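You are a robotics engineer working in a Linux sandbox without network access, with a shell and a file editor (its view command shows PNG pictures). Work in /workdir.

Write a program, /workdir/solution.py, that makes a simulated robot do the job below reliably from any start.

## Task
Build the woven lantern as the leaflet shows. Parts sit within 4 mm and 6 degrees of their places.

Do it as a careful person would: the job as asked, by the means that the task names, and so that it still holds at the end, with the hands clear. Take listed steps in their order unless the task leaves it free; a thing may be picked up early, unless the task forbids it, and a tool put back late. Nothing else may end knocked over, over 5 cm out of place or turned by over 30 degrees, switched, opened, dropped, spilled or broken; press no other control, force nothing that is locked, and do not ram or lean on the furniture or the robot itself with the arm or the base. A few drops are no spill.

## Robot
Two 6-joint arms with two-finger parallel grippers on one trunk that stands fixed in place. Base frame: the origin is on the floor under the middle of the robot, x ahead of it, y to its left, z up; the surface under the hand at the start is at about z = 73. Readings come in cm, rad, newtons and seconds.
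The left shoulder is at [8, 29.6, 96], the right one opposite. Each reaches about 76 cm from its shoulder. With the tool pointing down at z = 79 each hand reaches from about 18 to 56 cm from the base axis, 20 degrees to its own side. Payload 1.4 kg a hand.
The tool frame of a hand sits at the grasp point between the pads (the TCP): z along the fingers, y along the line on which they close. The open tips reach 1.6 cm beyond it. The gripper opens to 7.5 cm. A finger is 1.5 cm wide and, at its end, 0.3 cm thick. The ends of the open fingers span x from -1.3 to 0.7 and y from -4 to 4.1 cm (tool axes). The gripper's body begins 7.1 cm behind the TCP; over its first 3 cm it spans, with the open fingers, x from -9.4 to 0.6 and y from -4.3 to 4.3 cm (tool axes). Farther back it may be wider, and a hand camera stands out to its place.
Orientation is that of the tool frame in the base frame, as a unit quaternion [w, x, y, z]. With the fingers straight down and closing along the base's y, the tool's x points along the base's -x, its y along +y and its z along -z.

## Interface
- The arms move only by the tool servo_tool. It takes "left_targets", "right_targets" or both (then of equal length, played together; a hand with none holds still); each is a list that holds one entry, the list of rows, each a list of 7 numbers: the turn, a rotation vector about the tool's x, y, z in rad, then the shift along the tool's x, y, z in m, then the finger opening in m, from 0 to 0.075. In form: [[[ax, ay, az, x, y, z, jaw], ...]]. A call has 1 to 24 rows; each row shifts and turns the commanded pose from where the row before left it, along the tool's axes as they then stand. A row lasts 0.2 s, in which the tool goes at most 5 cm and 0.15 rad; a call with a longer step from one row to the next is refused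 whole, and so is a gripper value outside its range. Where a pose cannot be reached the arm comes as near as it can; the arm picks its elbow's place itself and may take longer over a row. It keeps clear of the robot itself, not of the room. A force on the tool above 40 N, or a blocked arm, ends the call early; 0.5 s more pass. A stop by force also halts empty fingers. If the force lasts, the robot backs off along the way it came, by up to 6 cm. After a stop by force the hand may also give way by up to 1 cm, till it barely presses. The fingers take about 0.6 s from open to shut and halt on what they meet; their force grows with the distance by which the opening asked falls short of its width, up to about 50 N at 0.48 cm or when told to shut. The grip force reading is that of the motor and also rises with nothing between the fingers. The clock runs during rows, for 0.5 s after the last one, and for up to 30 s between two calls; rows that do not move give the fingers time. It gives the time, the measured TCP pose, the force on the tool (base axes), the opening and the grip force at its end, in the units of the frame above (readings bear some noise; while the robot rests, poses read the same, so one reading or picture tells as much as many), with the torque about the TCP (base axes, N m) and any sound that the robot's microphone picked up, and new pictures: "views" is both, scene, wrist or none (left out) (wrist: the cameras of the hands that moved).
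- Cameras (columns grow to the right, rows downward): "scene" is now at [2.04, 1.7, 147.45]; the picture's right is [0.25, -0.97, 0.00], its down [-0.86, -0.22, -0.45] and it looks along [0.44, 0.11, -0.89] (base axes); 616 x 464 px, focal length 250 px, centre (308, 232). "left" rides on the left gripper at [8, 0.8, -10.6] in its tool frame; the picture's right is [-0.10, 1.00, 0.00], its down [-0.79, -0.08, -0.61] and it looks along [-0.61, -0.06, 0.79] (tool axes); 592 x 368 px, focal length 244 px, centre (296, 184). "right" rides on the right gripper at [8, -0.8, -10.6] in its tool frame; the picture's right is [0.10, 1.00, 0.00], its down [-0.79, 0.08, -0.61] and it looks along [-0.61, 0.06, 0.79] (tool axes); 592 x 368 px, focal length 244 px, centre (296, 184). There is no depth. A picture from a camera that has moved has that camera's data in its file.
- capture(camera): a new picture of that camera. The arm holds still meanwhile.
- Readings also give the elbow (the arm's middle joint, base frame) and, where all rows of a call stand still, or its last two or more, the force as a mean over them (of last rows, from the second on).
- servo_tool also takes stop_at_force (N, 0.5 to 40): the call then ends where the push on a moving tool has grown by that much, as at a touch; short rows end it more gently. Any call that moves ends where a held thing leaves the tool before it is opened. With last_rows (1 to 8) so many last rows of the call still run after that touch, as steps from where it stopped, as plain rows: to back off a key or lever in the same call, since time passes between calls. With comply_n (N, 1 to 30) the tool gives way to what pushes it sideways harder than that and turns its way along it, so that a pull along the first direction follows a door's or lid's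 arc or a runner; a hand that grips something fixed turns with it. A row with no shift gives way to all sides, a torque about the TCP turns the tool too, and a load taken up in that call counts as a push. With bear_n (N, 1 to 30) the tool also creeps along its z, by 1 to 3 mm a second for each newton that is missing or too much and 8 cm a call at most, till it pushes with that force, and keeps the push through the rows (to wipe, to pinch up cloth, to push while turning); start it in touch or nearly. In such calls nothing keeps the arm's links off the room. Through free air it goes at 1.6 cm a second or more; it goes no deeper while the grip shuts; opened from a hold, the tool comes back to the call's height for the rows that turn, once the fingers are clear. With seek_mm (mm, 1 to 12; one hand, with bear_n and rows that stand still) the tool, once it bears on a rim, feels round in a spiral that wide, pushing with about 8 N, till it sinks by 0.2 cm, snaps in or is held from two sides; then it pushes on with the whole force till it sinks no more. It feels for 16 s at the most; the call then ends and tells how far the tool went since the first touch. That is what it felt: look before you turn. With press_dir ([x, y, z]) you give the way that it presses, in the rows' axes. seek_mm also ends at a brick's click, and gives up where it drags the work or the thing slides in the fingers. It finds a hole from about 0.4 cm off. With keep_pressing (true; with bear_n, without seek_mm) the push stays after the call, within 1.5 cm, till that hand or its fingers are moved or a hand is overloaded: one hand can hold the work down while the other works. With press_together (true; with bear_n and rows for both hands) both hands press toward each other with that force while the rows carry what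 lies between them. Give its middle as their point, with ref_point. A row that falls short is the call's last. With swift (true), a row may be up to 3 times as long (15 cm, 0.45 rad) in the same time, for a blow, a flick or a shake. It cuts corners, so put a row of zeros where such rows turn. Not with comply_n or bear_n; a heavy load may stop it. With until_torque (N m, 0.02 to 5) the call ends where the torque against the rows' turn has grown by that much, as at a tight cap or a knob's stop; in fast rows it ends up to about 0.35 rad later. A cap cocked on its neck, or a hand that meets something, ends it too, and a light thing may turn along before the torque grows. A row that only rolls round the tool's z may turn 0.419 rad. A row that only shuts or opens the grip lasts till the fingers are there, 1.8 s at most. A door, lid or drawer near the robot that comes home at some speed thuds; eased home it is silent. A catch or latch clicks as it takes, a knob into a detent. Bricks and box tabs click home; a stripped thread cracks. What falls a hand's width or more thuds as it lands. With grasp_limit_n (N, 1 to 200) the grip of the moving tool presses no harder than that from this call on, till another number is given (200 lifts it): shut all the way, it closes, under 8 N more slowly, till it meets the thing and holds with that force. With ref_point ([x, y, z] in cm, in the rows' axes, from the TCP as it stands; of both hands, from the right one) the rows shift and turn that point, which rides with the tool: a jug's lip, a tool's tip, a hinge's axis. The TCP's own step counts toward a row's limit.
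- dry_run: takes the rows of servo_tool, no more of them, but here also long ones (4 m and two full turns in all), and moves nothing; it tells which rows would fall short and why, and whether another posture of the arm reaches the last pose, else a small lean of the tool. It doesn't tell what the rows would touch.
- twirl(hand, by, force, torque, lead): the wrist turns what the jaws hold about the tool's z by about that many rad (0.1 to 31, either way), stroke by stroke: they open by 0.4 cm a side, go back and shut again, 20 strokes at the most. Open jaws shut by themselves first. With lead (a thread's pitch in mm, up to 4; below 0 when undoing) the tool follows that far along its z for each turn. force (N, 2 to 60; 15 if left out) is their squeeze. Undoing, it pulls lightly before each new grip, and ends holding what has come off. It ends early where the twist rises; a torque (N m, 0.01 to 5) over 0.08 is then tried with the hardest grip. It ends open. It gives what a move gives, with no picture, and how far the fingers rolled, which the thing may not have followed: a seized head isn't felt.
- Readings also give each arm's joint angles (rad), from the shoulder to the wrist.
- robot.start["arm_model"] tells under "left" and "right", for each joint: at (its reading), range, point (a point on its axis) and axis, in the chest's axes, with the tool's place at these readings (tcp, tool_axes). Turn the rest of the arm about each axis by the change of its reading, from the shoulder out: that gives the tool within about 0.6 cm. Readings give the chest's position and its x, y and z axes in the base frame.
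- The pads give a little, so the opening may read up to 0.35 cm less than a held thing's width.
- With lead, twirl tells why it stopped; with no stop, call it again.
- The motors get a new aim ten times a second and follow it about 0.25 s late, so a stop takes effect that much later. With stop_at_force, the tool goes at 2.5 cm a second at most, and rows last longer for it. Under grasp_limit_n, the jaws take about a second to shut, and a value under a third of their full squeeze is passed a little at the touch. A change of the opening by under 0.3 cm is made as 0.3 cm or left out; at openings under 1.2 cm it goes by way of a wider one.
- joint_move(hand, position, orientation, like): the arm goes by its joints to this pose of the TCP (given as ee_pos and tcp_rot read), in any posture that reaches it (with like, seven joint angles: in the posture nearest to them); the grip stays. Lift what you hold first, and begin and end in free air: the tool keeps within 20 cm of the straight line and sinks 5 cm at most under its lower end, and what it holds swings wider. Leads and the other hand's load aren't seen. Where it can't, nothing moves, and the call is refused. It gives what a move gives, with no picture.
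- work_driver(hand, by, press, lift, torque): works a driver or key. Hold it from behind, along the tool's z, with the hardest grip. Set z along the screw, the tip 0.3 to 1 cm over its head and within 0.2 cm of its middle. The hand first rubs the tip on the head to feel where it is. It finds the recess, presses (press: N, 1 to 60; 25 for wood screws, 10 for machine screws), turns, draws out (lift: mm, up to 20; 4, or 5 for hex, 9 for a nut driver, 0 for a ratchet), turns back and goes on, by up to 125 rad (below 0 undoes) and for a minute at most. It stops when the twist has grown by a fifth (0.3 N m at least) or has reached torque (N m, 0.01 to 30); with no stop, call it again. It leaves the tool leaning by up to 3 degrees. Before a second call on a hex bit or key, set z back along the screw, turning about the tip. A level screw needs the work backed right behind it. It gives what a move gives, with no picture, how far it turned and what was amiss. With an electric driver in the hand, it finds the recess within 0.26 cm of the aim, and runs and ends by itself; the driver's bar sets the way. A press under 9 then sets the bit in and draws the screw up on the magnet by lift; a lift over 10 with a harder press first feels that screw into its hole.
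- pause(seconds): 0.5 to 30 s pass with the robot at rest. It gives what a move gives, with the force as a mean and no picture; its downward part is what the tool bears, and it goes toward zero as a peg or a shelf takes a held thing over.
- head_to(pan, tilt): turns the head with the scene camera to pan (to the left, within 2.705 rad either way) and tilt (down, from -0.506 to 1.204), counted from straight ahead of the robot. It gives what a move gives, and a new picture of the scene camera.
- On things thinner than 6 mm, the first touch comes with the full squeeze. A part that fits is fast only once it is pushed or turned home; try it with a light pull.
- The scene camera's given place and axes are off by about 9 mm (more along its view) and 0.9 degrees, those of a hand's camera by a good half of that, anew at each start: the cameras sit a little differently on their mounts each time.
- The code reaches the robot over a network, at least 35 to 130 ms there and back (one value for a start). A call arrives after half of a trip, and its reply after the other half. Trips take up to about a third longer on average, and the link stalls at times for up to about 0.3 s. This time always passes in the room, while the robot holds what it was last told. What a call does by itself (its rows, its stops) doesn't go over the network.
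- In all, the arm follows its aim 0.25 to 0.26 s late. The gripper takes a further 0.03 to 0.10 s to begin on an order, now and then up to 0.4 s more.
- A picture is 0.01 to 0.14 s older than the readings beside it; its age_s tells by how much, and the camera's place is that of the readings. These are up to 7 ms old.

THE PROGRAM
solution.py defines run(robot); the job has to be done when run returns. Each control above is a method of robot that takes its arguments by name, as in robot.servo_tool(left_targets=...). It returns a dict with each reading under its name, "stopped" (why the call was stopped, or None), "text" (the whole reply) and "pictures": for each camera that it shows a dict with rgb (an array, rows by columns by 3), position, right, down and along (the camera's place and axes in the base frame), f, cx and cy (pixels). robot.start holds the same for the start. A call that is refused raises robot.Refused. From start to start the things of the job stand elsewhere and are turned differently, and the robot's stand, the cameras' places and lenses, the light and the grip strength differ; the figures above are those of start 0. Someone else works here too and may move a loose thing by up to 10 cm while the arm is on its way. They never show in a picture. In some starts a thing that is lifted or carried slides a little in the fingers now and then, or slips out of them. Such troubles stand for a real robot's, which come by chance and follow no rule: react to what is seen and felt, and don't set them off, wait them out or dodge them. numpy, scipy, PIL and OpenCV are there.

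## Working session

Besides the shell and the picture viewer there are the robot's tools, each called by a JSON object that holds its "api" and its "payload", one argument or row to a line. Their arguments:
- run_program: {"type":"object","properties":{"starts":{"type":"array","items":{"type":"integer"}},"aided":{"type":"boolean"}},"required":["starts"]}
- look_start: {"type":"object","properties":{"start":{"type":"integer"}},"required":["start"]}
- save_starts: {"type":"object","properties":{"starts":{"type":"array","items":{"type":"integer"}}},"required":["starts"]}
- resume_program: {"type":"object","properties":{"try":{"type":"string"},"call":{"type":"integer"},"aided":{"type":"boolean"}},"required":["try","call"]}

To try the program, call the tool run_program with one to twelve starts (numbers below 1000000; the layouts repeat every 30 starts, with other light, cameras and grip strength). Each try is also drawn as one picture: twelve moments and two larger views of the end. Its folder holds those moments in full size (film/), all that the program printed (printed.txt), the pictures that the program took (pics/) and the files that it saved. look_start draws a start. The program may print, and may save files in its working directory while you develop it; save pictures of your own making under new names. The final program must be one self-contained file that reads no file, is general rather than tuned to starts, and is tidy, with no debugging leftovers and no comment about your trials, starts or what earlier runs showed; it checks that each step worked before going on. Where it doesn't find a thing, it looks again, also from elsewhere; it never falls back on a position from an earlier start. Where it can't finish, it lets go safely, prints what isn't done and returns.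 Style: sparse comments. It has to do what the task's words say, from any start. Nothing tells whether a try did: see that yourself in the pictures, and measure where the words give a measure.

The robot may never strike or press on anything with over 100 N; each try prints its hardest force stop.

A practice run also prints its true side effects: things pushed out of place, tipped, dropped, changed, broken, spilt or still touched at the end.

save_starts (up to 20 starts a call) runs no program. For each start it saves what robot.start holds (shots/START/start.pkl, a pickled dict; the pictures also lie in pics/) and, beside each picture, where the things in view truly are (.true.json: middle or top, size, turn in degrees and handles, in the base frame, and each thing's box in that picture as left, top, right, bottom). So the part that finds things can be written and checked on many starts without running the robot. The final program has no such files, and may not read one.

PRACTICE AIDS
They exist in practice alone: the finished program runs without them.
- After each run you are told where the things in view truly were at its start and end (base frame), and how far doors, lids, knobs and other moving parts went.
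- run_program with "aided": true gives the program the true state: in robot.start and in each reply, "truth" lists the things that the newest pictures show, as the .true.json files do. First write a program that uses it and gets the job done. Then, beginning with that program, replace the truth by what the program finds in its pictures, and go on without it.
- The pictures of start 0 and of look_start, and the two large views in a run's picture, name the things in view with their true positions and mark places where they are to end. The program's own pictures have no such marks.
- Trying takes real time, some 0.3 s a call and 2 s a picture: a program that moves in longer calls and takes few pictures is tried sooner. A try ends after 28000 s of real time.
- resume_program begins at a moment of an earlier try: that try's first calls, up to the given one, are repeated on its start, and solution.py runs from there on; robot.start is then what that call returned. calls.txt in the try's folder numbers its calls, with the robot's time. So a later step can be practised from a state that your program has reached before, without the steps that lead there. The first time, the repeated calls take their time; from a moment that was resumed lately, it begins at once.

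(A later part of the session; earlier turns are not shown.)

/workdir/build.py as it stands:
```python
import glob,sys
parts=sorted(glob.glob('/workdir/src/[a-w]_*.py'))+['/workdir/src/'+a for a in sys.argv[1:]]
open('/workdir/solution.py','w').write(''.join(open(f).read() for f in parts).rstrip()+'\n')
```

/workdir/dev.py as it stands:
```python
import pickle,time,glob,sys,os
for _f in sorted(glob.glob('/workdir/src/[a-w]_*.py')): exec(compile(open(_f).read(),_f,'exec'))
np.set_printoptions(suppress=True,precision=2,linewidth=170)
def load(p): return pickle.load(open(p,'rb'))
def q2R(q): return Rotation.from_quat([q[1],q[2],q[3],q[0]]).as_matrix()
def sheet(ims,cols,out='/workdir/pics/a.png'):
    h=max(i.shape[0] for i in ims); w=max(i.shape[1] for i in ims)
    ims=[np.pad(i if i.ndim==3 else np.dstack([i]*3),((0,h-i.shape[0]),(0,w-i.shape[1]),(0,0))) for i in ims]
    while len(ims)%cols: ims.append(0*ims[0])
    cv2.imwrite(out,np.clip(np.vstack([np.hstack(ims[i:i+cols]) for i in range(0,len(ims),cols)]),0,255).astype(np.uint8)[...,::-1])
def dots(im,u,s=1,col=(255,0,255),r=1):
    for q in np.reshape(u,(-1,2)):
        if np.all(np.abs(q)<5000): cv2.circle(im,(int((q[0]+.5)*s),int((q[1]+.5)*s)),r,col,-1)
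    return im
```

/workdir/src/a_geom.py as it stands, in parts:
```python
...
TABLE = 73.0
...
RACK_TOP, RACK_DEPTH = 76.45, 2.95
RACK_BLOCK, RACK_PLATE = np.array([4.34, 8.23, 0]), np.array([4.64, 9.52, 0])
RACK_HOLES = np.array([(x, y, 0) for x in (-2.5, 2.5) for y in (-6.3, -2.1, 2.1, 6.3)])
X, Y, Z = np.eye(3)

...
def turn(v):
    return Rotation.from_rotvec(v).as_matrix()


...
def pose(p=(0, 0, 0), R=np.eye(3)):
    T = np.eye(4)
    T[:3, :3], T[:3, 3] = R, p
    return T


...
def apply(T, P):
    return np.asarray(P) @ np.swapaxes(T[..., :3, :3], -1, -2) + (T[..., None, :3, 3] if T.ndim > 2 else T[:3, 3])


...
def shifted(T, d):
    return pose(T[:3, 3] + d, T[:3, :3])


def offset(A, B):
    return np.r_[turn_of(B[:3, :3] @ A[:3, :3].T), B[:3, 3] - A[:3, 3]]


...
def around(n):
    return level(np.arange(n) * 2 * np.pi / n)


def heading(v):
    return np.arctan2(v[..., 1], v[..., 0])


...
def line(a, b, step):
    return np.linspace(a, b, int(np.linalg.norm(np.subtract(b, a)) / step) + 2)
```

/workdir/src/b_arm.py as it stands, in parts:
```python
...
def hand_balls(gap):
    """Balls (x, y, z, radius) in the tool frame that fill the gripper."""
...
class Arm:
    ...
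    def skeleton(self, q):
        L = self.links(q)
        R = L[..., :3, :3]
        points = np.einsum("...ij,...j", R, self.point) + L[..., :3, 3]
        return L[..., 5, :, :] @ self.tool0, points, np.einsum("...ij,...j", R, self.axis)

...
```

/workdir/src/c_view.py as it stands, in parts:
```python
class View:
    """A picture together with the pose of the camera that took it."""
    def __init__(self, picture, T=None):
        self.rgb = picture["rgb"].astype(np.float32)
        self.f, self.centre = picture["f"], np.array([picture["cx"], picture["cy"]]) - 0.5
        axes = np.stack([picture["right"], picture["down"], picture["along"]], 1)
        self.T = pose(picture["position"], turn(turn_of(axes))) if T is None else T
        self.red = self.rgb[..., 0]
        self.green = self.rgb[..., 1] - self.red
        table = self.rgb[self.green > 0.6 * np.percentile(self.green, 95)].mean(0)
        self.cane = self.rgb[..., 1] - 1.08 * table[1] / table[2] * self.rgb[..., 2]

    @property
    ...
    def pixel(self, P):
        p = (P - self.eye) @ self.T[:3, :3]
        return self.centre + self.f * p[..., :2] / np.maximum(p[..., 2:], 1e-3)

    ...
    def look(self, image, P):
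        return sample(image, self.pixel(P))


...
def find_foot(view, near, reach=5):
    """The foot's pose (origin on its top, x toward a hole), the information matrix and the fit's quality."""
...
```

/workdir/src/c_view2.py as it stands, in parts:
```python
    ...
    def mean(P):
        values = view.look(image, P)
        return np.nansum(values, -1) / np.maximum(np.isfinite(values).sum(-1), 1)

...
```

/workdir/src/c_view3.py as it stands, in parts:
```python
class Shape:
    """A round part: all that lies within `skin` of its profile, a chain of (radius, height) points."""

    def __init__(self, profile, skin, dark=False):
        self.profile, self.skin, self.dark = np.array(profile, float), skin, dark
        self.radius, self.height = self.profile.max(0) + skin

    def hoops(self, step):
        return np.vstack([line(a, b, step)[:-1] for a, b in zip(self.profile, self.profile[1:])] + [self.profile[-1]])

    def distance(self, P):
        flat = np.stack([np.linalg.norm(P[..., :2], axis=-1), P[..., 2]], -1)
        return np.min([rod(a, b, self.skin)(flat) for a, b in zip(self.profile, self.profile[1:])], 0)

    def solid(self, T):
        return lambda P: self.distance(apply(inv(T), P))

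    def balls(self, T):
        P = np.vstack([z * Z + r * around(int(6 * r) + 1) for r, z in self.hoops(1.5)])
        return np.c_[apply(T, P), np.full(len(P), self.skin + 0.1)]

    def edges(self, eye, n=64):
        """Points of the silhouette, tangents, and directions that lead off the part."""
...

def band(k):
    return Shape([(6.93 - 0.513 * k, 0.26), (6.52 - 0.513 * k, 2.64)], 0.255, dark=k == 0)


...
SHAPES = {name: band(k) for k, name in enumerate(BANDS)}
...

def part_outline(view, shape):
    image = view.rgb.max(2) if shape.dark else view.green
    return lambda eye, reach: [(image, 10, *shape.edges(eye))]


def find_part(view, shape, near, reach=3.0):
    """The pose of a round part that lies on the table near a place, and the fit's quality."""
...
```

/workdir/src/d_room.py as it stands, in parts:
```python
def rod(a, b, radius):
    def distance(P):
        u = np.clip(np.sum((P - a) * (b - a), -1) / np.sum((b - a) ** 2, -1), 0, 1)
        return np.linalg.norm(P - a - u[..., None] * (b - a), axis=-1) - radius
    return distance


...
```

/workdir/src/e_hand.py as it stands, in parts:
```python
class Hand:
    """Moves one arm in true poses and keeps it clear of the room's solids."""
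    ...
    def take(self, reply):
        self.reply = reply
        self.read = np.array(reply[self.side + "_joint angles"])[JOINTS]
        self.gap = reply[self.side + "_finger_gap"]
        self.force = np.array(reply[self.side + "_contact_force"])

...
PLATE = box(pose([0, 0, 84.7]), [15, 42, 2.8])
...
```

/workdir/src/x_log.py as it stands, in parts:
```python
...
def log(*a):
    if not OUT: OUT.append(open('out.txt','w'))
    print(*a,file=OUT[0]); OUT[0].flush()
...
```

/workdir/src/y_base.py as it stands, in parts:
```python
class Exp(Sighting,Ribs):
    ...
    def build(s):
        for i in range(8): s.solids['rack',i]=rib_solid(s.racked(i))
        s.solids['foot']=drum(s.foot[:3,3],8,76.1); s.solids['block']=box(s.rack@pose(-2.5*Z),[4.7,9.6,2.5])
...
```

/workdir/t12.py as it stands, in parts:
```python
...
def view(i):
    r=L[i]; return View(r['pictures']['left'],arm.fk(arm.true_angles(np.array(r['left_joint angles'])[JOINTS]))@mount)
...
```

View /workdir/pics/a.png

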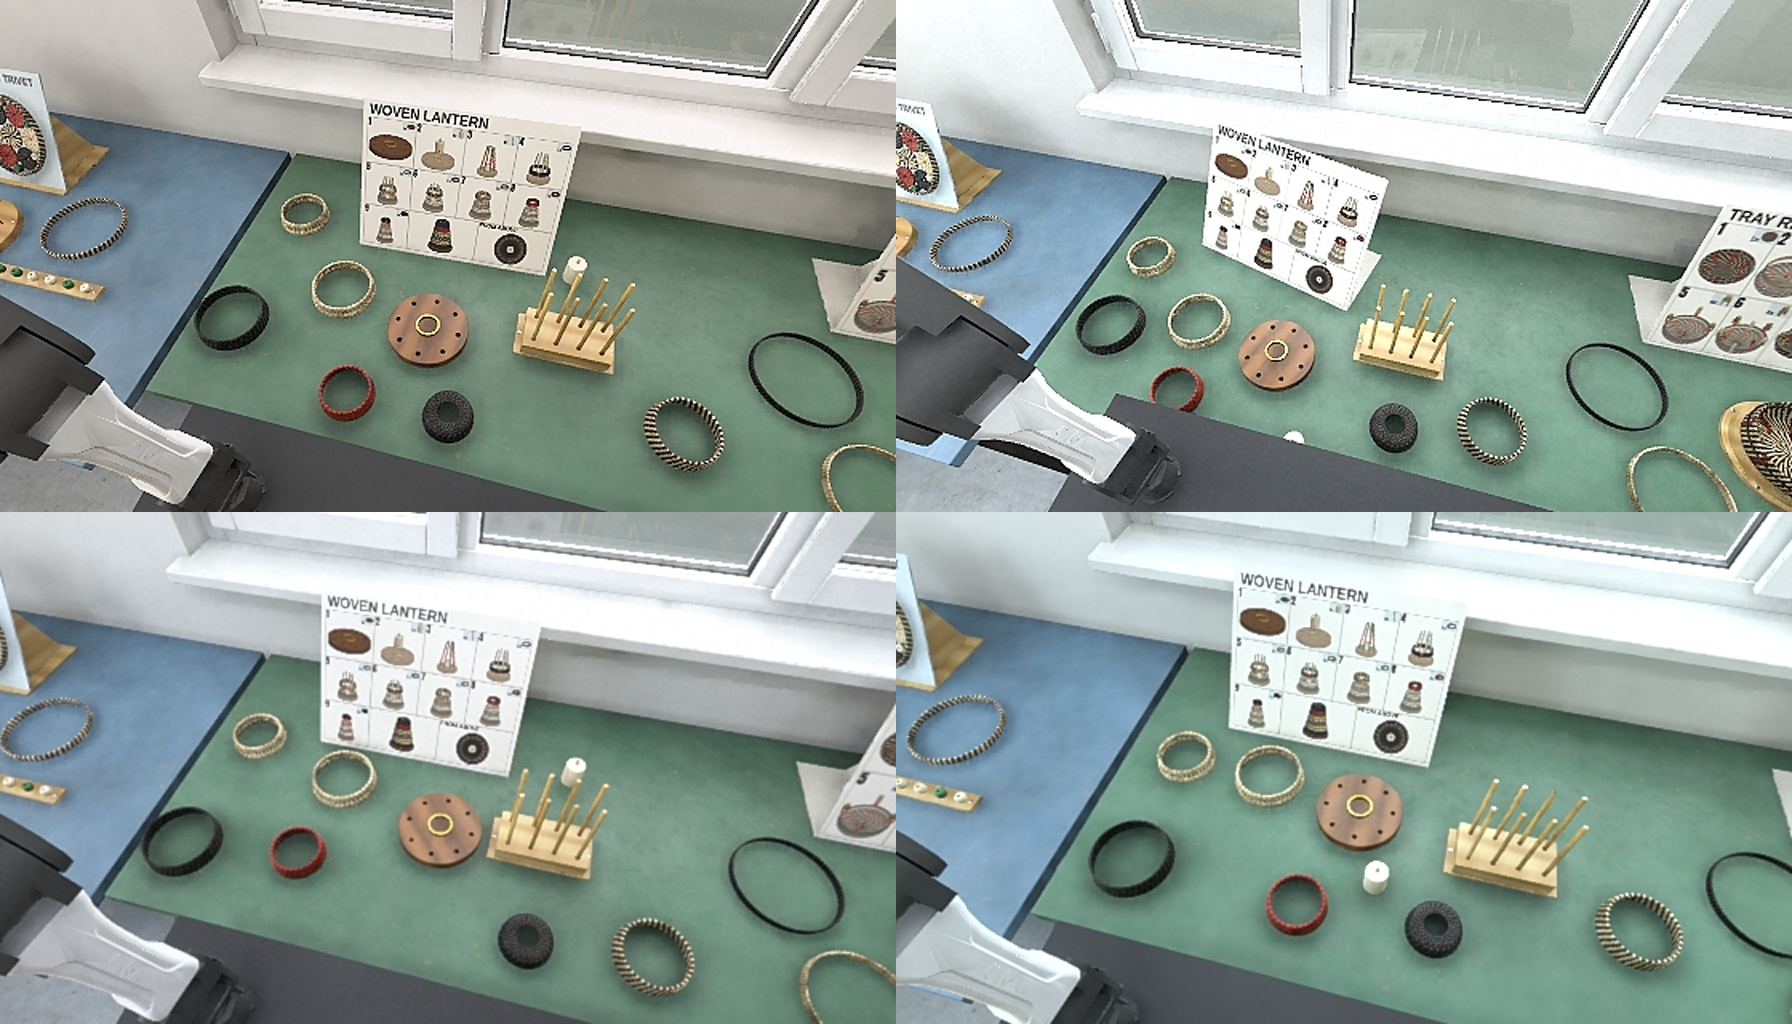

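```bash
cd /workdir && cat > t1.py <<'E'
from dev import *
A=load('lays.pkl')
SV=[0,4,8,10,12,17,22,23,28,29]
def sv(s): return View(load(f'runs/007_start{s}/log.pkl')[-1]['pictures']['scene'])
if __name__=='__main__':
  st={}
  for s in SV:
    v=sv(s)
    g=np.mgrid[18:68:1.,-40:65:1.,73:74].reshape(3,-1).T
    c=np.stack([v.look(v.rgb[...,i],g) for i in range(3)],1); tab=np.nanmedian(c,0)
    lr=np.log((v.rgb+5)/(tab+5))
    out=[]
    for n,sh in SHAPES.items():
        if n not in A[s]: continue
        T,q=find_part(v,sh,pose([*A[s][n]['centre'][:2],73]))
        P=sh.balls(T)[:,:3]; P=P[P[:,2]>74]
        m=np.array([np.nanmean(v.look(lr[...,i],P)) for i in range(3)]); st.setdefault(n,[]).append(np.r_[m,np.nanstd(v.look(lr[...,1],P)),q])
        out.append(T[:3,3]-[*A[s][n]['centre'][:2],73])
    T,_,q=find_foot(v,pose([*A[s]['foot']['centre'][:2],75]))
    st.setdefault('foot',[]).append(np.r_[[np.nanmean(v.look(lr[...,i],T[:3,3]+4.5*around(16))) for i in range(3)],0,q])
    print(s,tab,np.mean(out,0),np.std(out,0),T[:3,3]-[*A[s]['foot']['centre'][:2],75])
  for n,x in st.items(): print(n,np.mean(x,0),np.std(x,0),np.min(x,0)[-1])
E
python3 t1.py
```

```text
0 [ 95.92 119.4  106.41] [0.93 0.39 0.38] [0.45 0.2  0.2 ] [ 1.02  0.47 -0.02]
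4 [109.28 133.9  112.78] [ 0.14 -1.01 -0.6 ] [0.37 0.35 0.42] [ 1.04 -0.74 -1.95]
8 [129.38 162.02 141.96] [-0.04 -1.82 -0.33] [0.19 0.29 0.24] [ 0.51 -1.46 -1.31]
10 [118.41 142.48 120.18] [-2.13 -1.08 -0.04] [0.42 0.23 0.39] [-1.47 -0.95 -0.97]
12 [113.89 142.7  123.94] [ 0.42 -0.43  0.2 ] [0.17 0.17 0.34] [ 0.93 -0.31 -0.35]
17 [103.93 130.11 110.49] [1.75 0.82 0.98] [0.3  0.24 0.45] [1.81 0.64 0.89]
22 [114.31 138.44 117.95] [ 0.09  0.04 -0.45] [0.23 0.41 0.37] [ 0.95  0.71 -2.08]
23 [117.4  153.6  134.95] [ 0.35 -0.32 -0.04] [0.17 0.14 0.35] [ 0.99 -0.17 -0.76]
28 [123.45 148.46 126.93] [-0.06 -1.3  -0.13] [0.37 0.15 0.46] [ 0.47 -0.93 -0.85]
29 [114.6  144.52 122.03] [ 0.01 -0.12 -0.49] [0.23 0.33 0.43] [ 0.7   0.3  -1.55]
wide openwork band [0.41 0.17 0.12 0.25 0.99] [0.11 0.11 0.13 0.08 0.01] 0.967741935483871
striped band [ 0.02 -0.22 -0.29  0.44  0.89] [0.13 0.14 0.17 0.17 0.06] 0.7890625
narrow openwork band [0.32 0.07 0.01 0.29 0.97] [0.05 0.05 0.06 0.04 0.02] 0.9262295081967213
red band [ 0.06 -0.68 -0.67  0.38  0.95] [0.1  0.18 0.2  0.17 0.06] 0.808
crown [-0.7  -0.89 -0.8   0.32  0.56] [0.08 0.08 0.08 0.1  0.05] 0.48484848484848486
candle [0.53 0.32 0.39 0.23 0.71] [0.17 0.16 0.14 0.1  0.22] 0.3617021276595745
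foot [ 0.36 -0.07 -0.12  0.    0.99] [0.03 0.04 0.06 0.   0.01] 0.9598214285714286
black band [-0.99 -1.08 -1.04  0.31  0.95] [0.1  0.08 0.09 0.06 0.03] 0.90625
```

```bash
cd /workdir && python3 - <<'E'
import re
p='src/c_view.py'; s=open(p).read()
s=s.replace("""        table = self.rgb[self.green > 0.6 * np.percentile(self.green, 95)].mean(0)
        self.cane = self.rgb[..., 1] - 1.08 * table[1] / table[2] * self.rgb[..., 2]
""","""        greenness = self.rgb[..., 1] - self.rgb[..., ::2].max(2)
        table = self.rgb[greenness >= 0.6 * np.percentile(greenness, 97)].mean(0) + 1
        self.cane = self.rgb[..., 1] - 1.08 * table[1] / table[2] * self.rgb[..., 2]
        self.tint = np.log((self.rgb + 5) / (table + 5))
        warm, dark = (self.tint[..., 0] - self.tint[..., 1] - 0.04) / 0.1, (-self.tint[..., 1] - 0.4) / 0.25
        self.thing = np.clip(np.maximum(warm, dark), 0, 1)
""")
open(p,'w').write(s)
E
cat > t2.py <<'E'
from t1 import *
ims=[]
for s,c,yaw in((0,(67.7,28.3),8),(22,A[22]['leaflet']['centre'][:2],A[22]['leaflet']['yaw']+90)):
    v=sv(s); T=pose([*c,73],turn(np.radians(yaw)*Z)); d={0:[.93,.39,0],22:[.09,.04,0]}[s]; T=shifted(T,d)
    im=cv2.resize(v.rgb,None,fx=4,fy=4,interpolation=cv2.INTER_CUBIC)
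    P=np.array([(x,y,0) for x in(-9.65,9.65) for y in(-21,21)]+[(x,y,26.5) for x in(-3,0,3,6,9) for y in(-21,21)])
    dots(im,v.pixel(apply(T,P)),4,r=4); u=v.pixel(T[:3,3]).astype(int)*4
    ims.append(im[max(0,u[1]-380):u[1]+160,u[0]-400:u[0]+400])
for s in(8,12): ims.append(cv2.resize(sv(s).thing[40:360,80:560]*255,(800,540)))
sheet(ims,2)
E
python3 t2.py
```

```text
(no output)
```

View /workdir/pics/a.png

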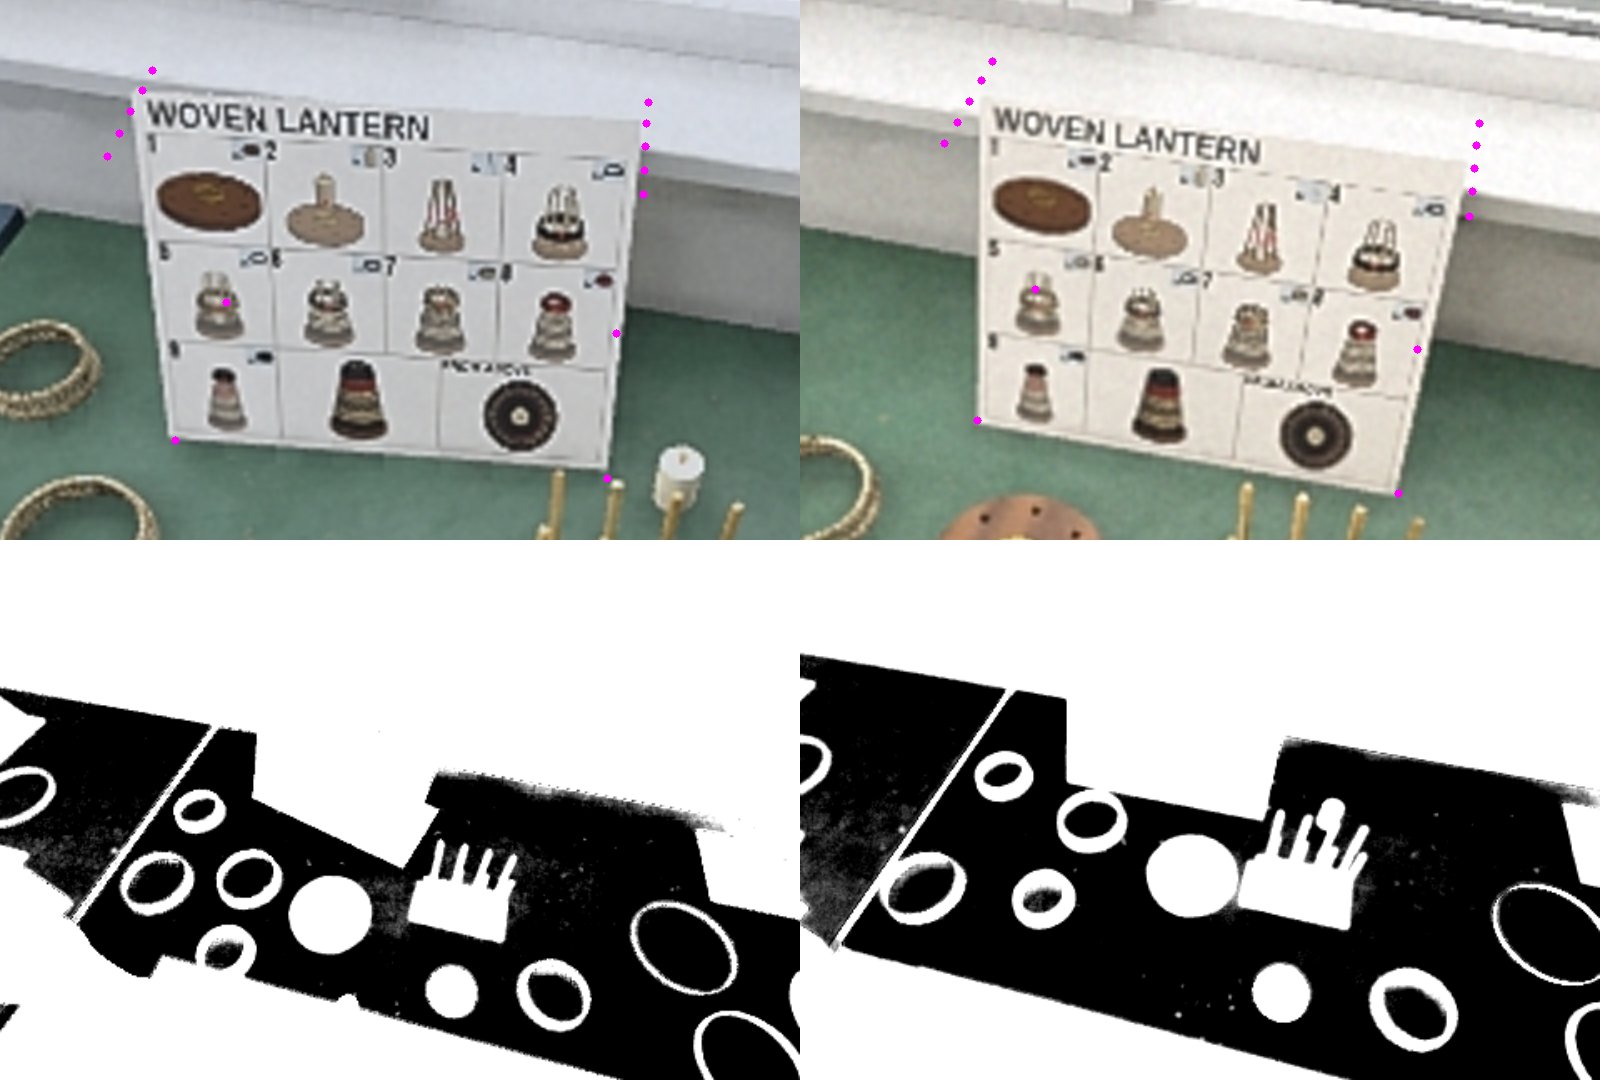

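```bash
cd /workdir && python3 - <<'E'
p='src/c_view3.py'; s=open(p).read()
s=s.replace('''    """A round part: all that lies within `skin` of its profile, a chain of (radius, height) points."""

    def __init__(self, profile, skin, dark=False):
        self.profile, self.skin, self.dark = np.array(profile, float), skin, dark
''','''    """A round part: all that lies within `skin` of its profile, a chain of (radius, height) points.

    Its tint is its colour against the table's, on a log scale.
    """

    def __init__(self, profile, skin, tint):
        self.profile, self.skin, self.tint, self.dark = np.array(profile, float), skin, tint, tint[0] < -0.5
''')
a=s.index('def band(k)'); b=s.index('def part_outline')
s=s[:a]+'''def band(k, tint):
    return Shape([(6.93 - 0.513 * k, 0.26), (6.52 - 0.513 * k, 2.64)], 0.255, tint)


SHAPES = {
    "foot": Shape([(0.1, 0.2), (7.8, 0.2), (7.8, 1.8), (0.1, 1.8)], 0.2, (0.3, -0.1, -0.15)),
    "candle": Shape([(0.1, 0.15), (1.75, 0.15), (1.75, 4.85), (0.1, 4.85)], 0.15, (0.55, 0.35, 0.42)),
    "black band": band(0, (-1, -1.08, -1.04)),
    "wide openwork band": band(1, (0.38, 0.14, 0.08)),
    "striped band": band(2, (0.02, -0.22, -0.29)),
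    "narrow openwork band": band(3, (0.35, 0.1, 0.04)),
    "red band": band(4, (0.06, -0.68, -0.67)),
    "crown": Shape([(4.38, 0.27), (4.1, 1.8), (3.4, 2.35), (2.05, 2.43)], 0.27, (-0.8, -0.95, -0.88)),
}
STACK = list(SHAPES)[2:]


'''+s[b:]
open(p,'w').write(s)
E
cat > src/c_view4.py <<'E'
def spots_in(x0, x1, y0, y1, step):
    return np.mgrid[x0:x1:step, y0:y1:step, TABLE:TABLE + 1].reshape(3, -1).T


def best_match(view, spots, inside, outside, tint):
    """Of these spots, the one where a thing of this tint best fills the inside points and no outside ones."""
    image = np.pad(np.dstack([view.thing, view.tint]), ((1, 1), (1, 1), (0, 0)), constant_values=1)

    def mean(P):
        u = np.clip(view.pixel(spots[:, None] + P) + 1.5, 0, np.array(image.shape[1::-1]) - 1).astype(int)
        return image[u[..., 1], u[..., 0]].mean(1)

    filled = mean(inside)
    amiss = filled[:, 1:] - tint
    score = filled[:, 0] - mean(outside)[:, 0] - 0.6 * np.maximum(np.abs(amiss.mean(1)) - 0.12, 0)
    score -= 3 * np.maximum(amiss.std(1) - 0.04, 0)
    return score.max(), spots[score.argmax()]


def sightings_of(view, shape):
    """(score, place) of the best matches for a round part, all over the table."""
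    for corner in spots_in(14, 74, -54, 78, 12):
        P, _, off = shape.edges(view.eye - corner - [6, 6, 0], 32)
        spots = spots_in(0, 12, 0, 12, 0.4) + corner * [1, 1, 0]
        yield best_match(view, spots, P - min(0.7, 1.4 / shape.radius + 0.15) * off, P + 0.7 * off, shape.tint)


def search_table(view, names, least):
    """Where the parts lie that match at least so well; no two are given the same place."""
    matches = [(*match, name) for name in names for match in sightings_of(view, SHAPES[name])]
    found = {}
    for score, spot, name in sorted(matches, key=lambda match: -match[0]):
        apart = all(np.linalg.norm(spot - T[:3, 3]) > SHAPES[other].radius for other, T in found.items())
        if score > least and apart and name not in found:
            found[name] = pose(spot)
    return found


def search_rack(view):
    border = np.vstack([line(a, b, 0.25) for a, b in zip(around(4) + np.roll(around(4), 1, 0), around(4) + np.roll(around(4), -1, 0))])
    inside, outside = border * (RACK_BLOCK - [0.8, 0.8, 0]) + 3 * Z, border * (RACK_PLATE + [1.5, 1.5, 0]) + Z
    score, spot = best_match(view, spots_in(25, 65, -40, 40, 0.5), inside, outside, (0.55, 0.22, 0.08))
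    return pose([*spot[:2], RACK_TOP]), score


def search_leaflet(view):
    """The leaflet's pose (origin in the middle of its lower edge, x toward its back) and the score."""
    def border(inset):
        sides = [s * (21 - inset) * Y + u * LEAFLET_UP for s in (-1, 1) for u in np.linspace(1, 10, 8)]
        return np.vstack([line(-20 * Y, 20 * Y, 1.5) + inset * LEAFLET_UP, sides])

    matches = []
    for yaw in np.arange(-0.6, 0.61, 0.03):
        R = turn(yaw * Z)
        matches.append((*best_match(view, spots_in(44, 72, -10, 55, 0.7), border(0.9) @ R.T, border(-1.2) @ R.T, (0.5, 0.3, 0.42)), R))
    score, spot, R = max(matches, key=lambda match: match[0])
    return pose(spot, R), score


E
sed -i 's/^X, Y, Z = np.eye(3)/LEAFLET_UP = np.array([0.45, 0, 0.893])\nX, Y, Z = np.eye(3)/' src/a_geom.py
cat > t2.py <<'E'
from t1 import *
ims=[]
for s in SV:
    v=sv(s); t=time.time()
    out=[]
    for n,sh in SHAPES.items():
        m=sorted(sightings_of(v,sh),key=lambda m:-m[0]); c=np.array(A[s][n]['centre'][:2]) if n in A[s] else m[0][1][:2]
        good=[x[0] for x in m if np.linalg.norm(x[1][:2]-c)<3.5]; bad=[x[0] for x in m if np.linalg.norm(x[1][:2]-c)>3.5]
        out.append('%s %.2f/%.2f'%(n[:3],max(good or [0]),max(bad)))
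    K,sk=search_rack(v); F,sf=search_leaflet(v)
    print(s,*out,'rack',K[:2,3]-A[s]['ribs'].mean(0) if len(A[s]['ribs'])==8 else '',round(sk,2),'leaf',F[:2,3],round(np.degrees(heading(F[:3,0]))),round(sf,2),round(time.time()-t))
E
python3 t2.py
```

```text
0 foo 0.82/0.60 can 0.82/0.51 bla 0.80/-0.09 wid 0.95/0.36 str 0.86/0.62 nar 0.95/0.38 red 0.62/0.12 cro 0.51/0.33 rack [1. 1.] 0.78 leaf [58.7 27.8] 9 0.98 12
4 foo 0.89/0.26 can 0.81/0.56 bla 0.72/-0.09 wid 0.94/0.26 str 0.74/0.80 nar 0.92/0.55 red 0.74/0.34 cro 0.51/0.25 rack [ 0.5 -1.5] 0.83 leaf [62.9 13.1] 0 0.98 9
8 foo 0.87/0.18 can 0.36/0.44 bla 0.77/0.06 wid 0.97/0.24 str 0.78/0.83 nar 0.93/0.41 red 0.62/0.25 cro 0.51/0.29 rack [ 0.  -1.5] 0.83 leaf [54.5 27.8] -15 0.96 9
10 foo 0.87/0.21 can 0.58/0.52 bla 0.75/-0.12 wid 0.99/0.24 str 0.72/0.68 nar 0.91/0.33 red 0.56/0.11 cro 0.42/0.27 rack [-2.  -1.5] 0.84 leaf [53.8 21.5] 2 0.98 8
12 foo 0.81/0.23 can 0.80/0.56 bla 0.72/-0.17 wid 0.92/0.37 str 0.82/0.59 nar 0.95/0.41 red 0.68/-0.03 cro 0.51/0.20 rack [-1. -1.] 0.68 leaf [63.6 21.5] -2 0.87 9
17 foo 0.78/0.23 can 0.99/0.55 bla 0.80/-0.00 wid 0.91/0.56 str 0.76/0.72 nar 0.00/0.87 red 0.61/-0.08 cro 0.44/0.33 rack [0. 0.] 0.78 leaf [59.4 13.1] -2 0.91 9
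22 foo 0.93/0.78 can 0.64/0.52 bla 0.72/-0.14 wid 0.97/0.29 str 0.84/0.70 nar 0.92/0.54 red 0.75/0.12 cro 0.38/0.28 rack [ 0.  -0.5] 0.84 leaf [60.1 18. ] 3 0.94 9
23 foo 0.90/0.30 can 1.00/0.57 bla 0.78/-0.12 wid 0.99/0.37 str 0.91/0.62 nar 0.97/0.55 red 0.72/0.01 cro 0.50/0.12 rack [-1.5 -1. ] 0.77 leaf [66.4 18. ] -2 1.0 9
28 foo 0.89/0.24 can 0.85/0.55 bla 0.76/-0.08 wid 0.94/0.44 str 0.85/0.67 nar 0.86/0.38 red 0.65/0.04 cro 0.51/0.23 rack [ 0.5 -1. ] 0.8 leaf [62.9 20.1] 5 0.88 9
29 foo 0.86/0.76 can 1.00/0.52 bla 0.80/-0.10 wid 0.97/0.24 str 0.85/0.80 nar 0.93/0.47 red 0.74/0.21 cro 0.50/0.18 rack [ 0. -0.] 0.83 leaf [58.7 26.4] 3 0.99 10
```

```bash
cd /workdir && cat > t3.py <<'E'
from t1 import *
ims=[]
for s in (8,10,17,22):
    v=sv(s); im=cv2.resize(v.rgb,None,fx=2,fy=2,interpolation=cv2.INTER_CUBIC)
    for n,col in(('candle',(255,0,255)),('narrow openwork band',(255,255,0))):
        m=sorted(sightings_of(v,SHAPES[n]),key=lambda m:-m[0])[:(5 if n=='candle' else 1)]
        for sc,p in m:
            u=v.pixel(p+2.5*Z); dots(im,u,2,col,3); cv2.putText(im,'%.2f'%sc,(int(u[0]*2+5),int(u[1]*2)),0,.5,col,2)
        print(s,n,m[0][1],A[s][n]['centre'])
    ims.append(im[160:680,200:1100])
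sheet(ims,2)
E
python3 t3.py
```

```text
8 candle [63.2  6.  73. ] [17.9, 13.0, 76.3]
8 narrow openwork band [52.8 58.8 73. ] [53.0, 61.3, 74.5]
10 candle [53.2 -5.6 73. ] [55.7, -4.7, 76.3]
10 narrow openwork band [48.4 54.  73. ] [50.6, 55.6, 74.5]
17 candle [26. 18. 73.] [24.1, 17.0, 76.3]
17 narrow openwork band [63.6 53.2 73. ] [60.3, 51.0, 74.5]
22 candle [20.4 18.  73. ] [19.6, 18.0, 76.3]
22 narrow openwork band [51.2 66.8 73. ] [51.4, 67.6, 74.5]
```

View /workdir/pics/a.png

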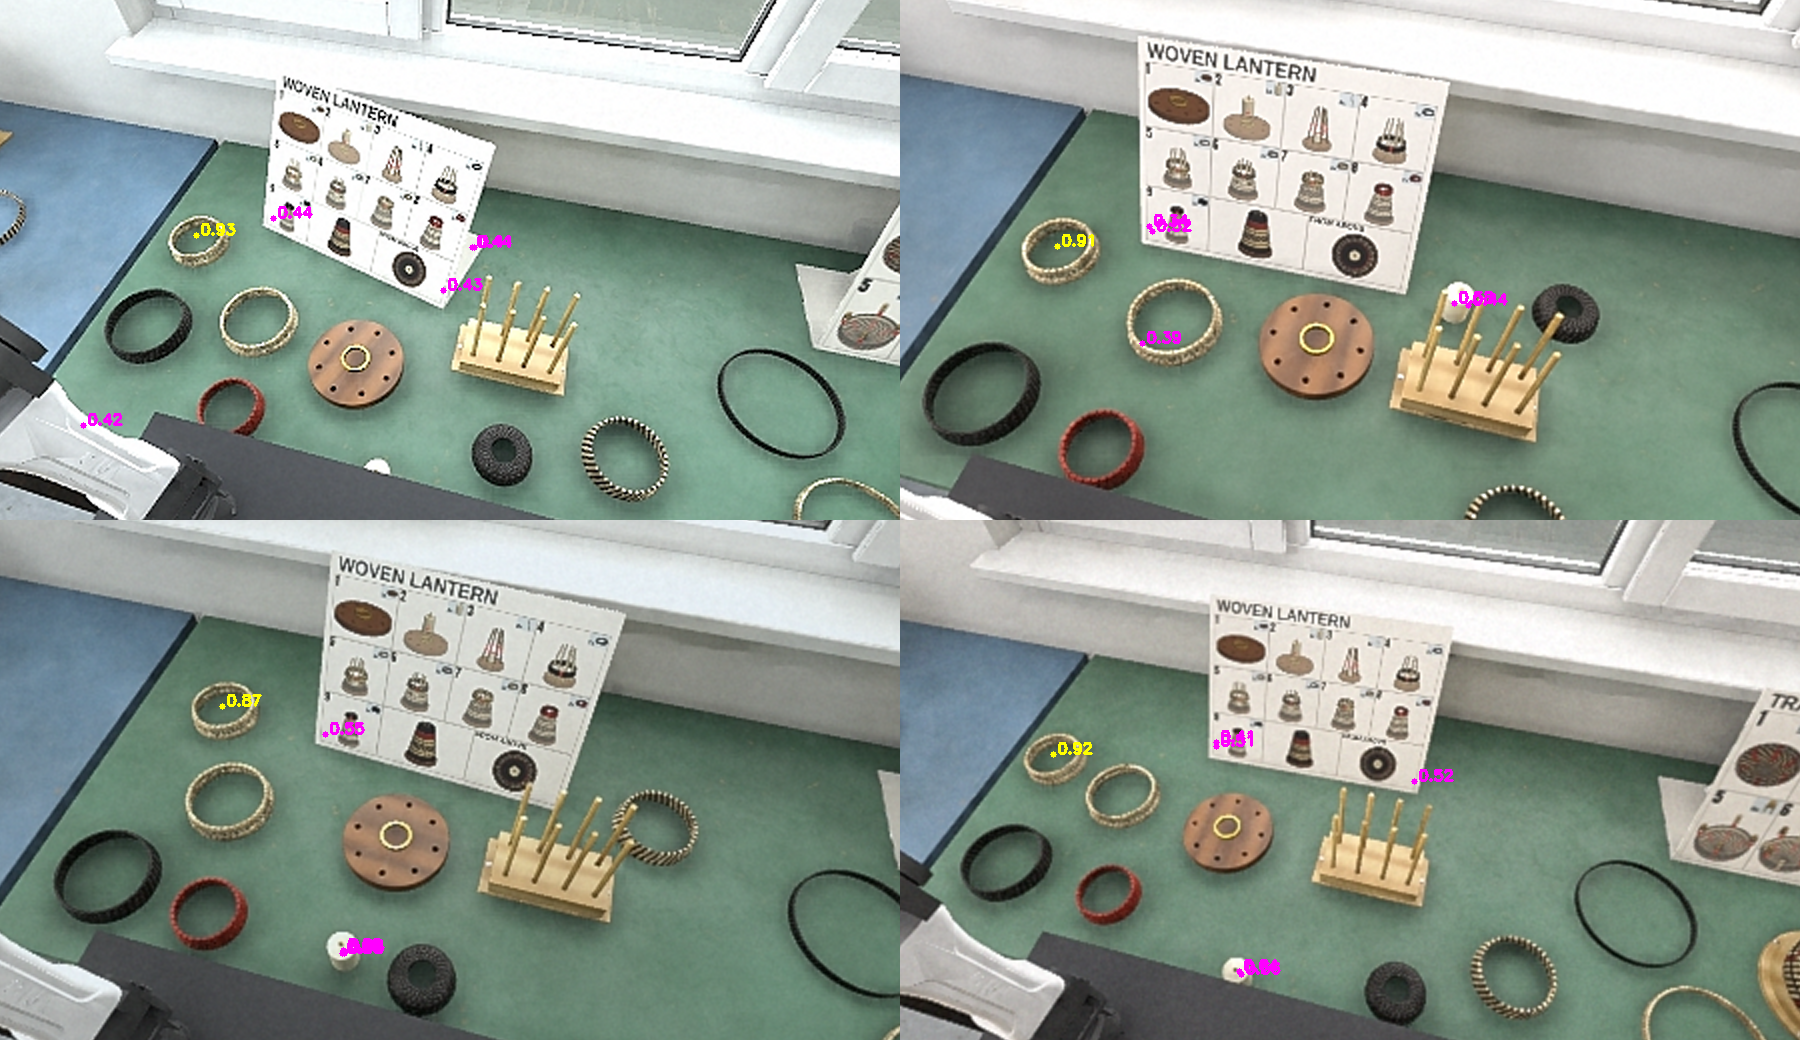

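```bash
cd /workdir && sed -i 's/(3.4, 2.35), (2.05, 2.43)\]/(3.4, 2.35), (2.05, 2.43), (0.1, 2.43)]/' src/c_view3.py && cat > src/c_view4.py <<'E'
def spots_in(x0, x1, y0, y1, step):
    return np.mgrid[x0:x1:step, y0:y1:step, TABLE:TABLE + 1].reshape(3, -1).T


def matcher(view, tint):
    """A function that picks the spot where a thing of this tint best fills some points and leaves others bare."""
    def unlike(colour):
        amiss = colour - tint
        return 0.6 * np.maximum(np.abs(amiss.mean(-1)) - 0.12, 0) + 3 * np.maximum(amiss.std(-1) - 0.04, 0)

    in_the_way = view.thing * np.clip(1.5 - 6 * unlike(view.tint), 0.5, 1.5)
    image = np.pad(np.dstack([view.thing, in_the_way, view.tint]), ((1, 1), (1, 1), (0, 0)))
    image[[0, -1], :, 1] = image[:, [0, -1], 1] = 0.5

    def mean(P):
        u = np.clip(view.pixel(P) + 1.5, 0, np.array(image.shape[1::-1]) - 1).astype(int)
        return image[u[..., 1], u[..., 0]].mean(1)

    def best(spots, inside, outside):
        filled = mean(spots[:, None] + inside)
        score = filled[:, 0] - mean(spots[:, None] + outside)[:, 1] - unlike(filled[:, 2:])
        return score.max(), spots[score.argmax()]

    return best


def matches_of(view, shape):
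    """(score, place) of the best matches for a round part, all over the table."""
    best, tile = matcher(view, shape.tint), spots_in(0, 12, 0, 12, 0.4) * [1, 1, 0]
    for corner in spots_in(14, 74, -54, 78, 12):
        P, _, off = shape.edges(view.eye - corner - [6, 6, 0], 32)
        if len(P) > 8:
            yield best(corner + tile, P - (0.7 if shape.profile[-1, 0] < 1 else 0.3) * off, P + 0.7 * off)


def search_table(view, names):
    """The poses of those parts that are seen; no two are given the same place."""
    matches = [(*match, name) for name in names for match in matches_of(view, SHAPES[name])]
    found = {}
    for score, spot, name in sorted(matches, key=lambda match: -match[0]):
        apart = all(np.linalg.norm(spot - T[:3, 3]) > SHAPES[other].radius for other, T in found.items())
        if score > 0.5 and apart and name not in found:
            found[name] = pose(spot)
    return found


def search_rack(view):
    corners = np.sign(around(8)[1::2])
    border = np.vstack([line(a, b, 0.25) for a, b in zip(corners, np.roll(corners, 1, 0))])
    inside, outside = border * (RACK_BLOCK - 0.8) + 3 * Z, border * (RACK_PLATE + 1.5) + Z
    score, spot = matcher(view, (0.55, 0.22, 0.08))(spots_in(25, 65, -40, 40, 0.5), inside, outside)
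    return pose([*spot[:2], RACK_TOP]) if score > 0.4 else None


def search_leaflet(view):
    """The leaflet's pose: the origin is in the middle of its lower edge, x toward its back."""
    def border(inset):
        sides = [s * (21 - inset) * Y + u * LEAFLET_UP for s in (-1, 1) for u in np.linspace(1, 10, 8)]
        return np.vstack([line(-20 * Y, 20 * Y, 1.5) + inset * LEAFLET_UP, sides])

    best, spots = matcher(view, (0.5, 0.3, 0.42)), spots_in(44, 72, -10, 55, 0.7)
    turns = [turn(yaw * Z) for yaw in np.arange(-0.6, 0.61, 0.03)]
    score, spot, R = max([(*best(spots, border(0.9) @ R.T, border(-1.2) @ R.T), R) for R in turns], key=lambda match: match[0])
    return pose(spot, R) if score > 0.4 else None


E
cat > t2.py <<'E'
from t1 import *
ims=[]
for s in SV:
    v=sv(s); t=time.time()
    out=[]
    for n,sh in SHAPES.items():
        m=sorted(matches_of(v,sh),key=lambda m:-m[0]); c=np.array(A[s][n]['centre'][:2]) if n in A[s] else m[0][1][:2]
        good=[x[0] for x in m if np.linalg.norm(x[1][:2]-c)<4.5]; bad=[x[0] for x in m if np.linalg.norm(x[1][:2]-c)>4.5]
        out.append('%s %.2f/%.2f'%(n[:3],max(good or [0]),max(bad)))
    K=search_rack(v); F=search_leaflet(v); f=search_table(v,SHAPES)
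    print(s,*out,'rack',K[:2,3]-A[s]['ribs'].mean(0),F[:2,3],round(np.degrees(heading(F[:3,0]))),len(f),[n for n in f if n in A[s] and np.linalg.norm(f[n][:2,3]-A[s][n]['centre'][:2])>3])
E
python3 t2.py
```

```text
0 foo 0.92/0.52 can 0.90/0.52 bla 0.91/0.22 wid 0.97/0.47 str 0.94/0.62 nar 0.97/0.49 red 0.83/0.29 cro 0.99/0.41 rack [ 1.5 -0.5] [58.7 27.8] 9 8 []
4 foo 0.96/0.54 can 0.89/0.54 bla 0.78/0.28 wid 0.97/0.52 str 0.83/0.80 nar 0.96/0.54 red 0.87/0.43 cro 0.99/0.44 rack [ 0.  -1.5] [62.9 13.1] 0 8 []
8 foo 0.98/0.45 can 0.62/0.45 bla 0.84/0.25 wid 0.99/0.47 str 0.84/0.85 nar 0.96/0.53 red 0.77/0.38 cro 1.00/0.43 rack [ 0.  -2.5] [54.5 27.8] -15 8 []
10 foo 0.97/0.49 can 0.79/0.48 bla 0.83/0.15 wid 0.99/0.45 str 0.85/0.68 nar 0.95/0.49 red 0.80/0.29 cro 0.90/0.47 rack [-2.  -1.5] [54.5 22.2] 2 8 ['crown']
12 foo 0.91/0.47 can 0.89/0.55 bla 0.83/0.14 wid 0.96/0.45 str 0.91/0.62 nar 0.98/0.49 red 0.87/0.15 cro 1.00/0.43 rack [ 1.  -0.5] [64.3 21.5] 0 8 []
17 foo 0.88/0.54 can 0.99/0.53 bla 0.87/0.21 wid 0.94/0.62 str 0.84/0.72 nar 0.93/0.62 red 0.85/0.18 cro 0.93/0.42 rack [2.5 0. ] [59.4 13.1] -2 8 ['wide openwork band', 'narrow openwork band']
22 foo 0.99/0.56 can 0.82/0.54 bla 0.79/0.17 wid 0.99/0.45 str 0.92/0.73 nar 0.96/0.59 red 0.88/0.20 cro 0.91/0.41 rack [ 0.  -0.5] [60.1 18. ] 3 8 []
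23 foo 0.95/0.56 can 1.00/0.58 bla 0.82/0.15 wid 0.99/0.47 str 0.95/0.59 nar 0.98/0.58 red 0.90/0.17 cro 1.00/0.43 rack [1.  0.5] [66.4 18. ] -2 8 []
28 foo 0.99/0.48 can 0.92/0.48 bla 0.80/0.17 wid 0.97/0.52 str 0.92/0.69 nar 0.93/0.49 red 0.85/0.32 cro 1.00/0.41 rack [ 0. -1.] [62.9 18.7] 9 8 []
29 foo 0.97/0.51 can 1.00/0.47 bla 0.86/0.17 wid 0.99/0.47 str 0.91/0.82 nar 0.97/0.54 red 0.87/0.26 cro 0.99/0.43 rack [ 0.  -0.5] [58.7 26.4] 3 8 []
```

```bash
cd /workdir
cat > t3.py <<'E'
from dev import *
import re
class Rb: pass
for f in sorted(glob.glob('runs/*/log.pkl')):
    try: L=load(f)
    except Exception as e: continue
    if 'arm_model' not in L[0]: continue
    rb=Rb(); rb.start=L[0]; best=[]
    for side in('left','right'):
        H=Hand(rb,side,{})
        for i,r in enumerate(L):
            if side+'_joint angles' not in r: continue
            H.take(r); q=H.read; P,rad=H.arm.balls(q,hand_balls(H.gap)); j=H.arm.skeleton(q)[1]; P=P[10:]; rad=rad[10:]
            d=[(p(P)-rad) for p in (PLATE, rod(H.arm.point[0]-3*Z,H.arm.point[0]+3*Z,5), rod(j[1],j[2],3.8))]
            blocked='robot\'s body' in r['text'] and side in r['text'].split('robot\'s body')[0][-400:]
            k=int(np.argmin([x.min() for x in d]))
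            if blocked: print(f[5:16],i,side,'BLOCK',np.array([x.min() for x in d]),P[d[k].argmin()],H.T[:3,3])
            else: best.append((round(d[k].min(),1),k,i))
    if best: print(f[5:16],sorted(best)[:3])
L=load('runs/018_start0/log.pkl'); print([l for l in L[251]['text'].split('\n') if 'reach' in l])
E
python3 t3.py 2>&1 | sed 's/np.float64//g' | tail -42
```

```text
005_start0/ 6 left BLOCK [3.84 1.52 1.14] [14.63 28.17 93.64] [24.24 28.09 83.11]
005_start0/ [((5.9), 2, 1), ((5.9), 2, 2), ((5.9), 2, 3)]
006_start5/ [((2.8), 2, 11), ((6.6), 2, 1), ((6.6), 2, 2)]
006_start7/ [((0.8), 2, 11), ((6.6), 2, 1), ((6.7), 2, 2)]
007_start0/ [((6.0), 2, 6), ((6.1), 2, 2), ((6.8), 2, 3)]
007_start10 [((6.0), 2, 6), ((6.1), 2, 2), ((6.8), 2, 3)]
007_start12 [((6.0), 2, 2), ((6.1), 2, 6), ((6.8), 2, 3)]
007_start17 [((6.1), 2, 2), ((6.1), 2, 6), ((6.8), 2, 3)]
007_start22 [((6.1), 2, 6), ((6.2), 2, 2), ((6.8), 2, 3)]
007_start23 [((6.1), 2, 2), ((6.1), 2, 6), ((6.8), 2, 4)]
007_start28 [((6.1), 2, 2), ((6.2), 2, 6), ((6.7), 2, 8)]
007_start29 [((6.1), 2, 2), ((6.1), 2, 6), ((6.8), 2, 3)]
007_start4/ [((6.1), 2, 2), ((6.1), 2, 6), ((6.8), 2, 3)]
007_start8/ [((6.1), 2, 2), ((6.1), 2, 6), ((6.8), 2, 4)]
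008_start0/ [((8.9), 2, 0), ((10.1), 2, 26), ((10.2), 2, 24)]
009_start5/ [((5.7), 2, 5), ((5.7), 2, 6), ((5.7), 2, 7)]
010_start5/ [((5.7), 2, 4), ((5.7), 2, 5), ((5.7), 2, 6)]
Traceback (most recent call last):
  File "/workdir/t3.py", line 10, in <module>
    H=Hand(rb,side,{})
  File "/workdir/src/e_hand.py", line 9, in __init__
    self.nominal_mount = inv(self.arm.fk(self.read)) @ View(robot.start["pictures"][side]).T
                                                            ~~~~~~~~~~~~~~~~~~~~~~~^^^^^^
KeyError: 'left'
```

```bash
cd /workdir && sed -i "s/for f in sorted(glob.glob('runs\/\*\/log.pkl')):/for f in sorted(glob.glob('runs\/01[2-8]*\/log.pkl')):/; s/    if 'arm_model' not in L\[0\]: continue/    if 'arm_model' not in L[0] or 'left' not in L[0]['pictures'] or 'right' not in L[0]['pictures']: continue/" t3.py && python3 t3.py 2>&1 | sed 's/np.float64//g' | tail -32
```

```text
018_start0/ 253 left BLOCK [-0.39 15.57 16.56] [16.91  9.98 87.19] [26.78  4.07 78.78]
018_start0/ 254 left BLOCK [-0.38 15.59 16.56] [16.92  9.96 87.23] [26.8   4.04 78.84]
018_start0/ 255 left BLOCK [-0.38 15.59 16.56] [16.92  9.96 87.23] [26.8   4.04 78.84]
018_start0/ 259 left BLOCK [ 0.3  16.58 17.61] [17.6   9.23 86.82] [27.57  3.4  78.47]
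018_start0/ 264 left BLOCK [-0.98 17.26 17.96] [16.3   7.75 87.7 ] [26.91  3.27 79.3 ]
018_start0/ 265 left BLOCK [-0.99 17.27 18.01] [16.31  7.74 87.57] [26.91  3.28 79.15]
018_start0/ 266 left BLOCK [-0.99 17.27 18.01] [16.31  7.74 87.57] [26.91  3.28 79.15]
018_start0/ 267 left BLOCK [-0.99 17.27 18.01] [16.31  7.74 87.57] [26.91  3.28 79.15]
018_start0/ 268 left BLOCK [-0.99 17.27 18.01] [16.31  7.74 87.57] [26.91  3.28 79.15]
018_start0/ 272 left BLOCK [-0.3  17.89 18.65] [17.    7.4  87.31] [27.62  3.04 78.86]
018_start0/ 286 left BLOCK [-0.32 16.15 17.07] [16.98  9.35 87.28] [26.85  3.26 78.98]
018_start0/ 287 left BLOCK [-0.32 16.15 17.07] [16.98  9.35 87.28] [26.85  3.26 78.98]
018_start0/ 288 left BLOCK [-0.27 16.22 17.12] [17.03  9.3  87.3 ] [26.9   3.19 79.03]
018_start0/ 289 left BLOCK [-0.27 16.22 17.12] [17.03  9.3  87.3 ] [26.9   3.19 79.03]
018_start0/ 290 left BLOCK [-0.27 16.22 17.12] [17.03  9.3  87.3 ] [26.9   3.19 79.03]
018_start0/ 294 left BLOCK [ 0.29 16.98 17.93] [17.59  8.76 86.95] [27.51  2.76 78.65]
018_start0/ 299 left BLOCK [-2.2  19.49 19.66] [14.77  4.73 87.6 ] [26.04  1.9  79.34]
018_start0/ 300 left BLOCK [-2.2  19.49 19.66] [14.77  4.73 87.6 ] [26.04  1.9  79.34]
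018_start0/ 301 left BLOCK [-2.2  19.49 19.66] [14.77  4.73 87.6 ] [26.04  1.9  79.34]
018_start0/ 302 left BLOCK [-2.2  19.49 19.66] [14.77  4.73 87.6 ] [26.04  1.9  79.34]
018_start0/ 303 left BLOCK [-2.2  19.49 19.66] [14.77  4.73 87.6 ] [26.04  1.9  79.34]
018_start0/ 307 left BLOCK [-1.65 19.72 19.83] [15.63  4.8  87.65] [27.02  2.05 79.53]
018_start0/ 311 left BLOCK [-0.69 13.75 14.79] [16.61 11.89 87.36] [27.19  5.84 79.97]
018_start0/ 312 left BLOCK [-0.69 13.75 14.79] [16.61 11.89 87.36] [27.19  5.84 79.97]
018_start0/ 313 left BLOCK [-0.69 13.75 14.79] [16.61 11.89 87.36] [27.19  5.84 79.97]
018_start0/ 314 left BLOCK [-0.69 13.75 14.79] [16.61 11.89 87.36] [27.19  5.84 79.97]
018_start0/ 315 left BLOCK [-0.69 13.75 14.79] [16.61 11.89 87.36] [27.19  5.84 79.97]
018_start0/ 316 left BLOCK [-0.69 13.75 14.79] [16.61 11.89 87.36] [27.19  5.84 79.97]
018_start0/ 320 left BLOCK [-0.64 14.21 15.18] [16.66 11.39 87.44] [27.85  5.46 80.89]
018_start0/ 322 left BLOCK [-0.64 14.21 15.18] [16.66 11.38 87.46] [27.85  5.45 80.92]
018_start0/ [((-2.2), 0, 298), ((-2.2), 0, 304), ((-2.0), 0, 309)]
["left hand out of reach, approached as far as the arm can: row 1 (row 1: the arm would meet the robot's body; short by 1.2 cm and 0.0 rad)"]
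```

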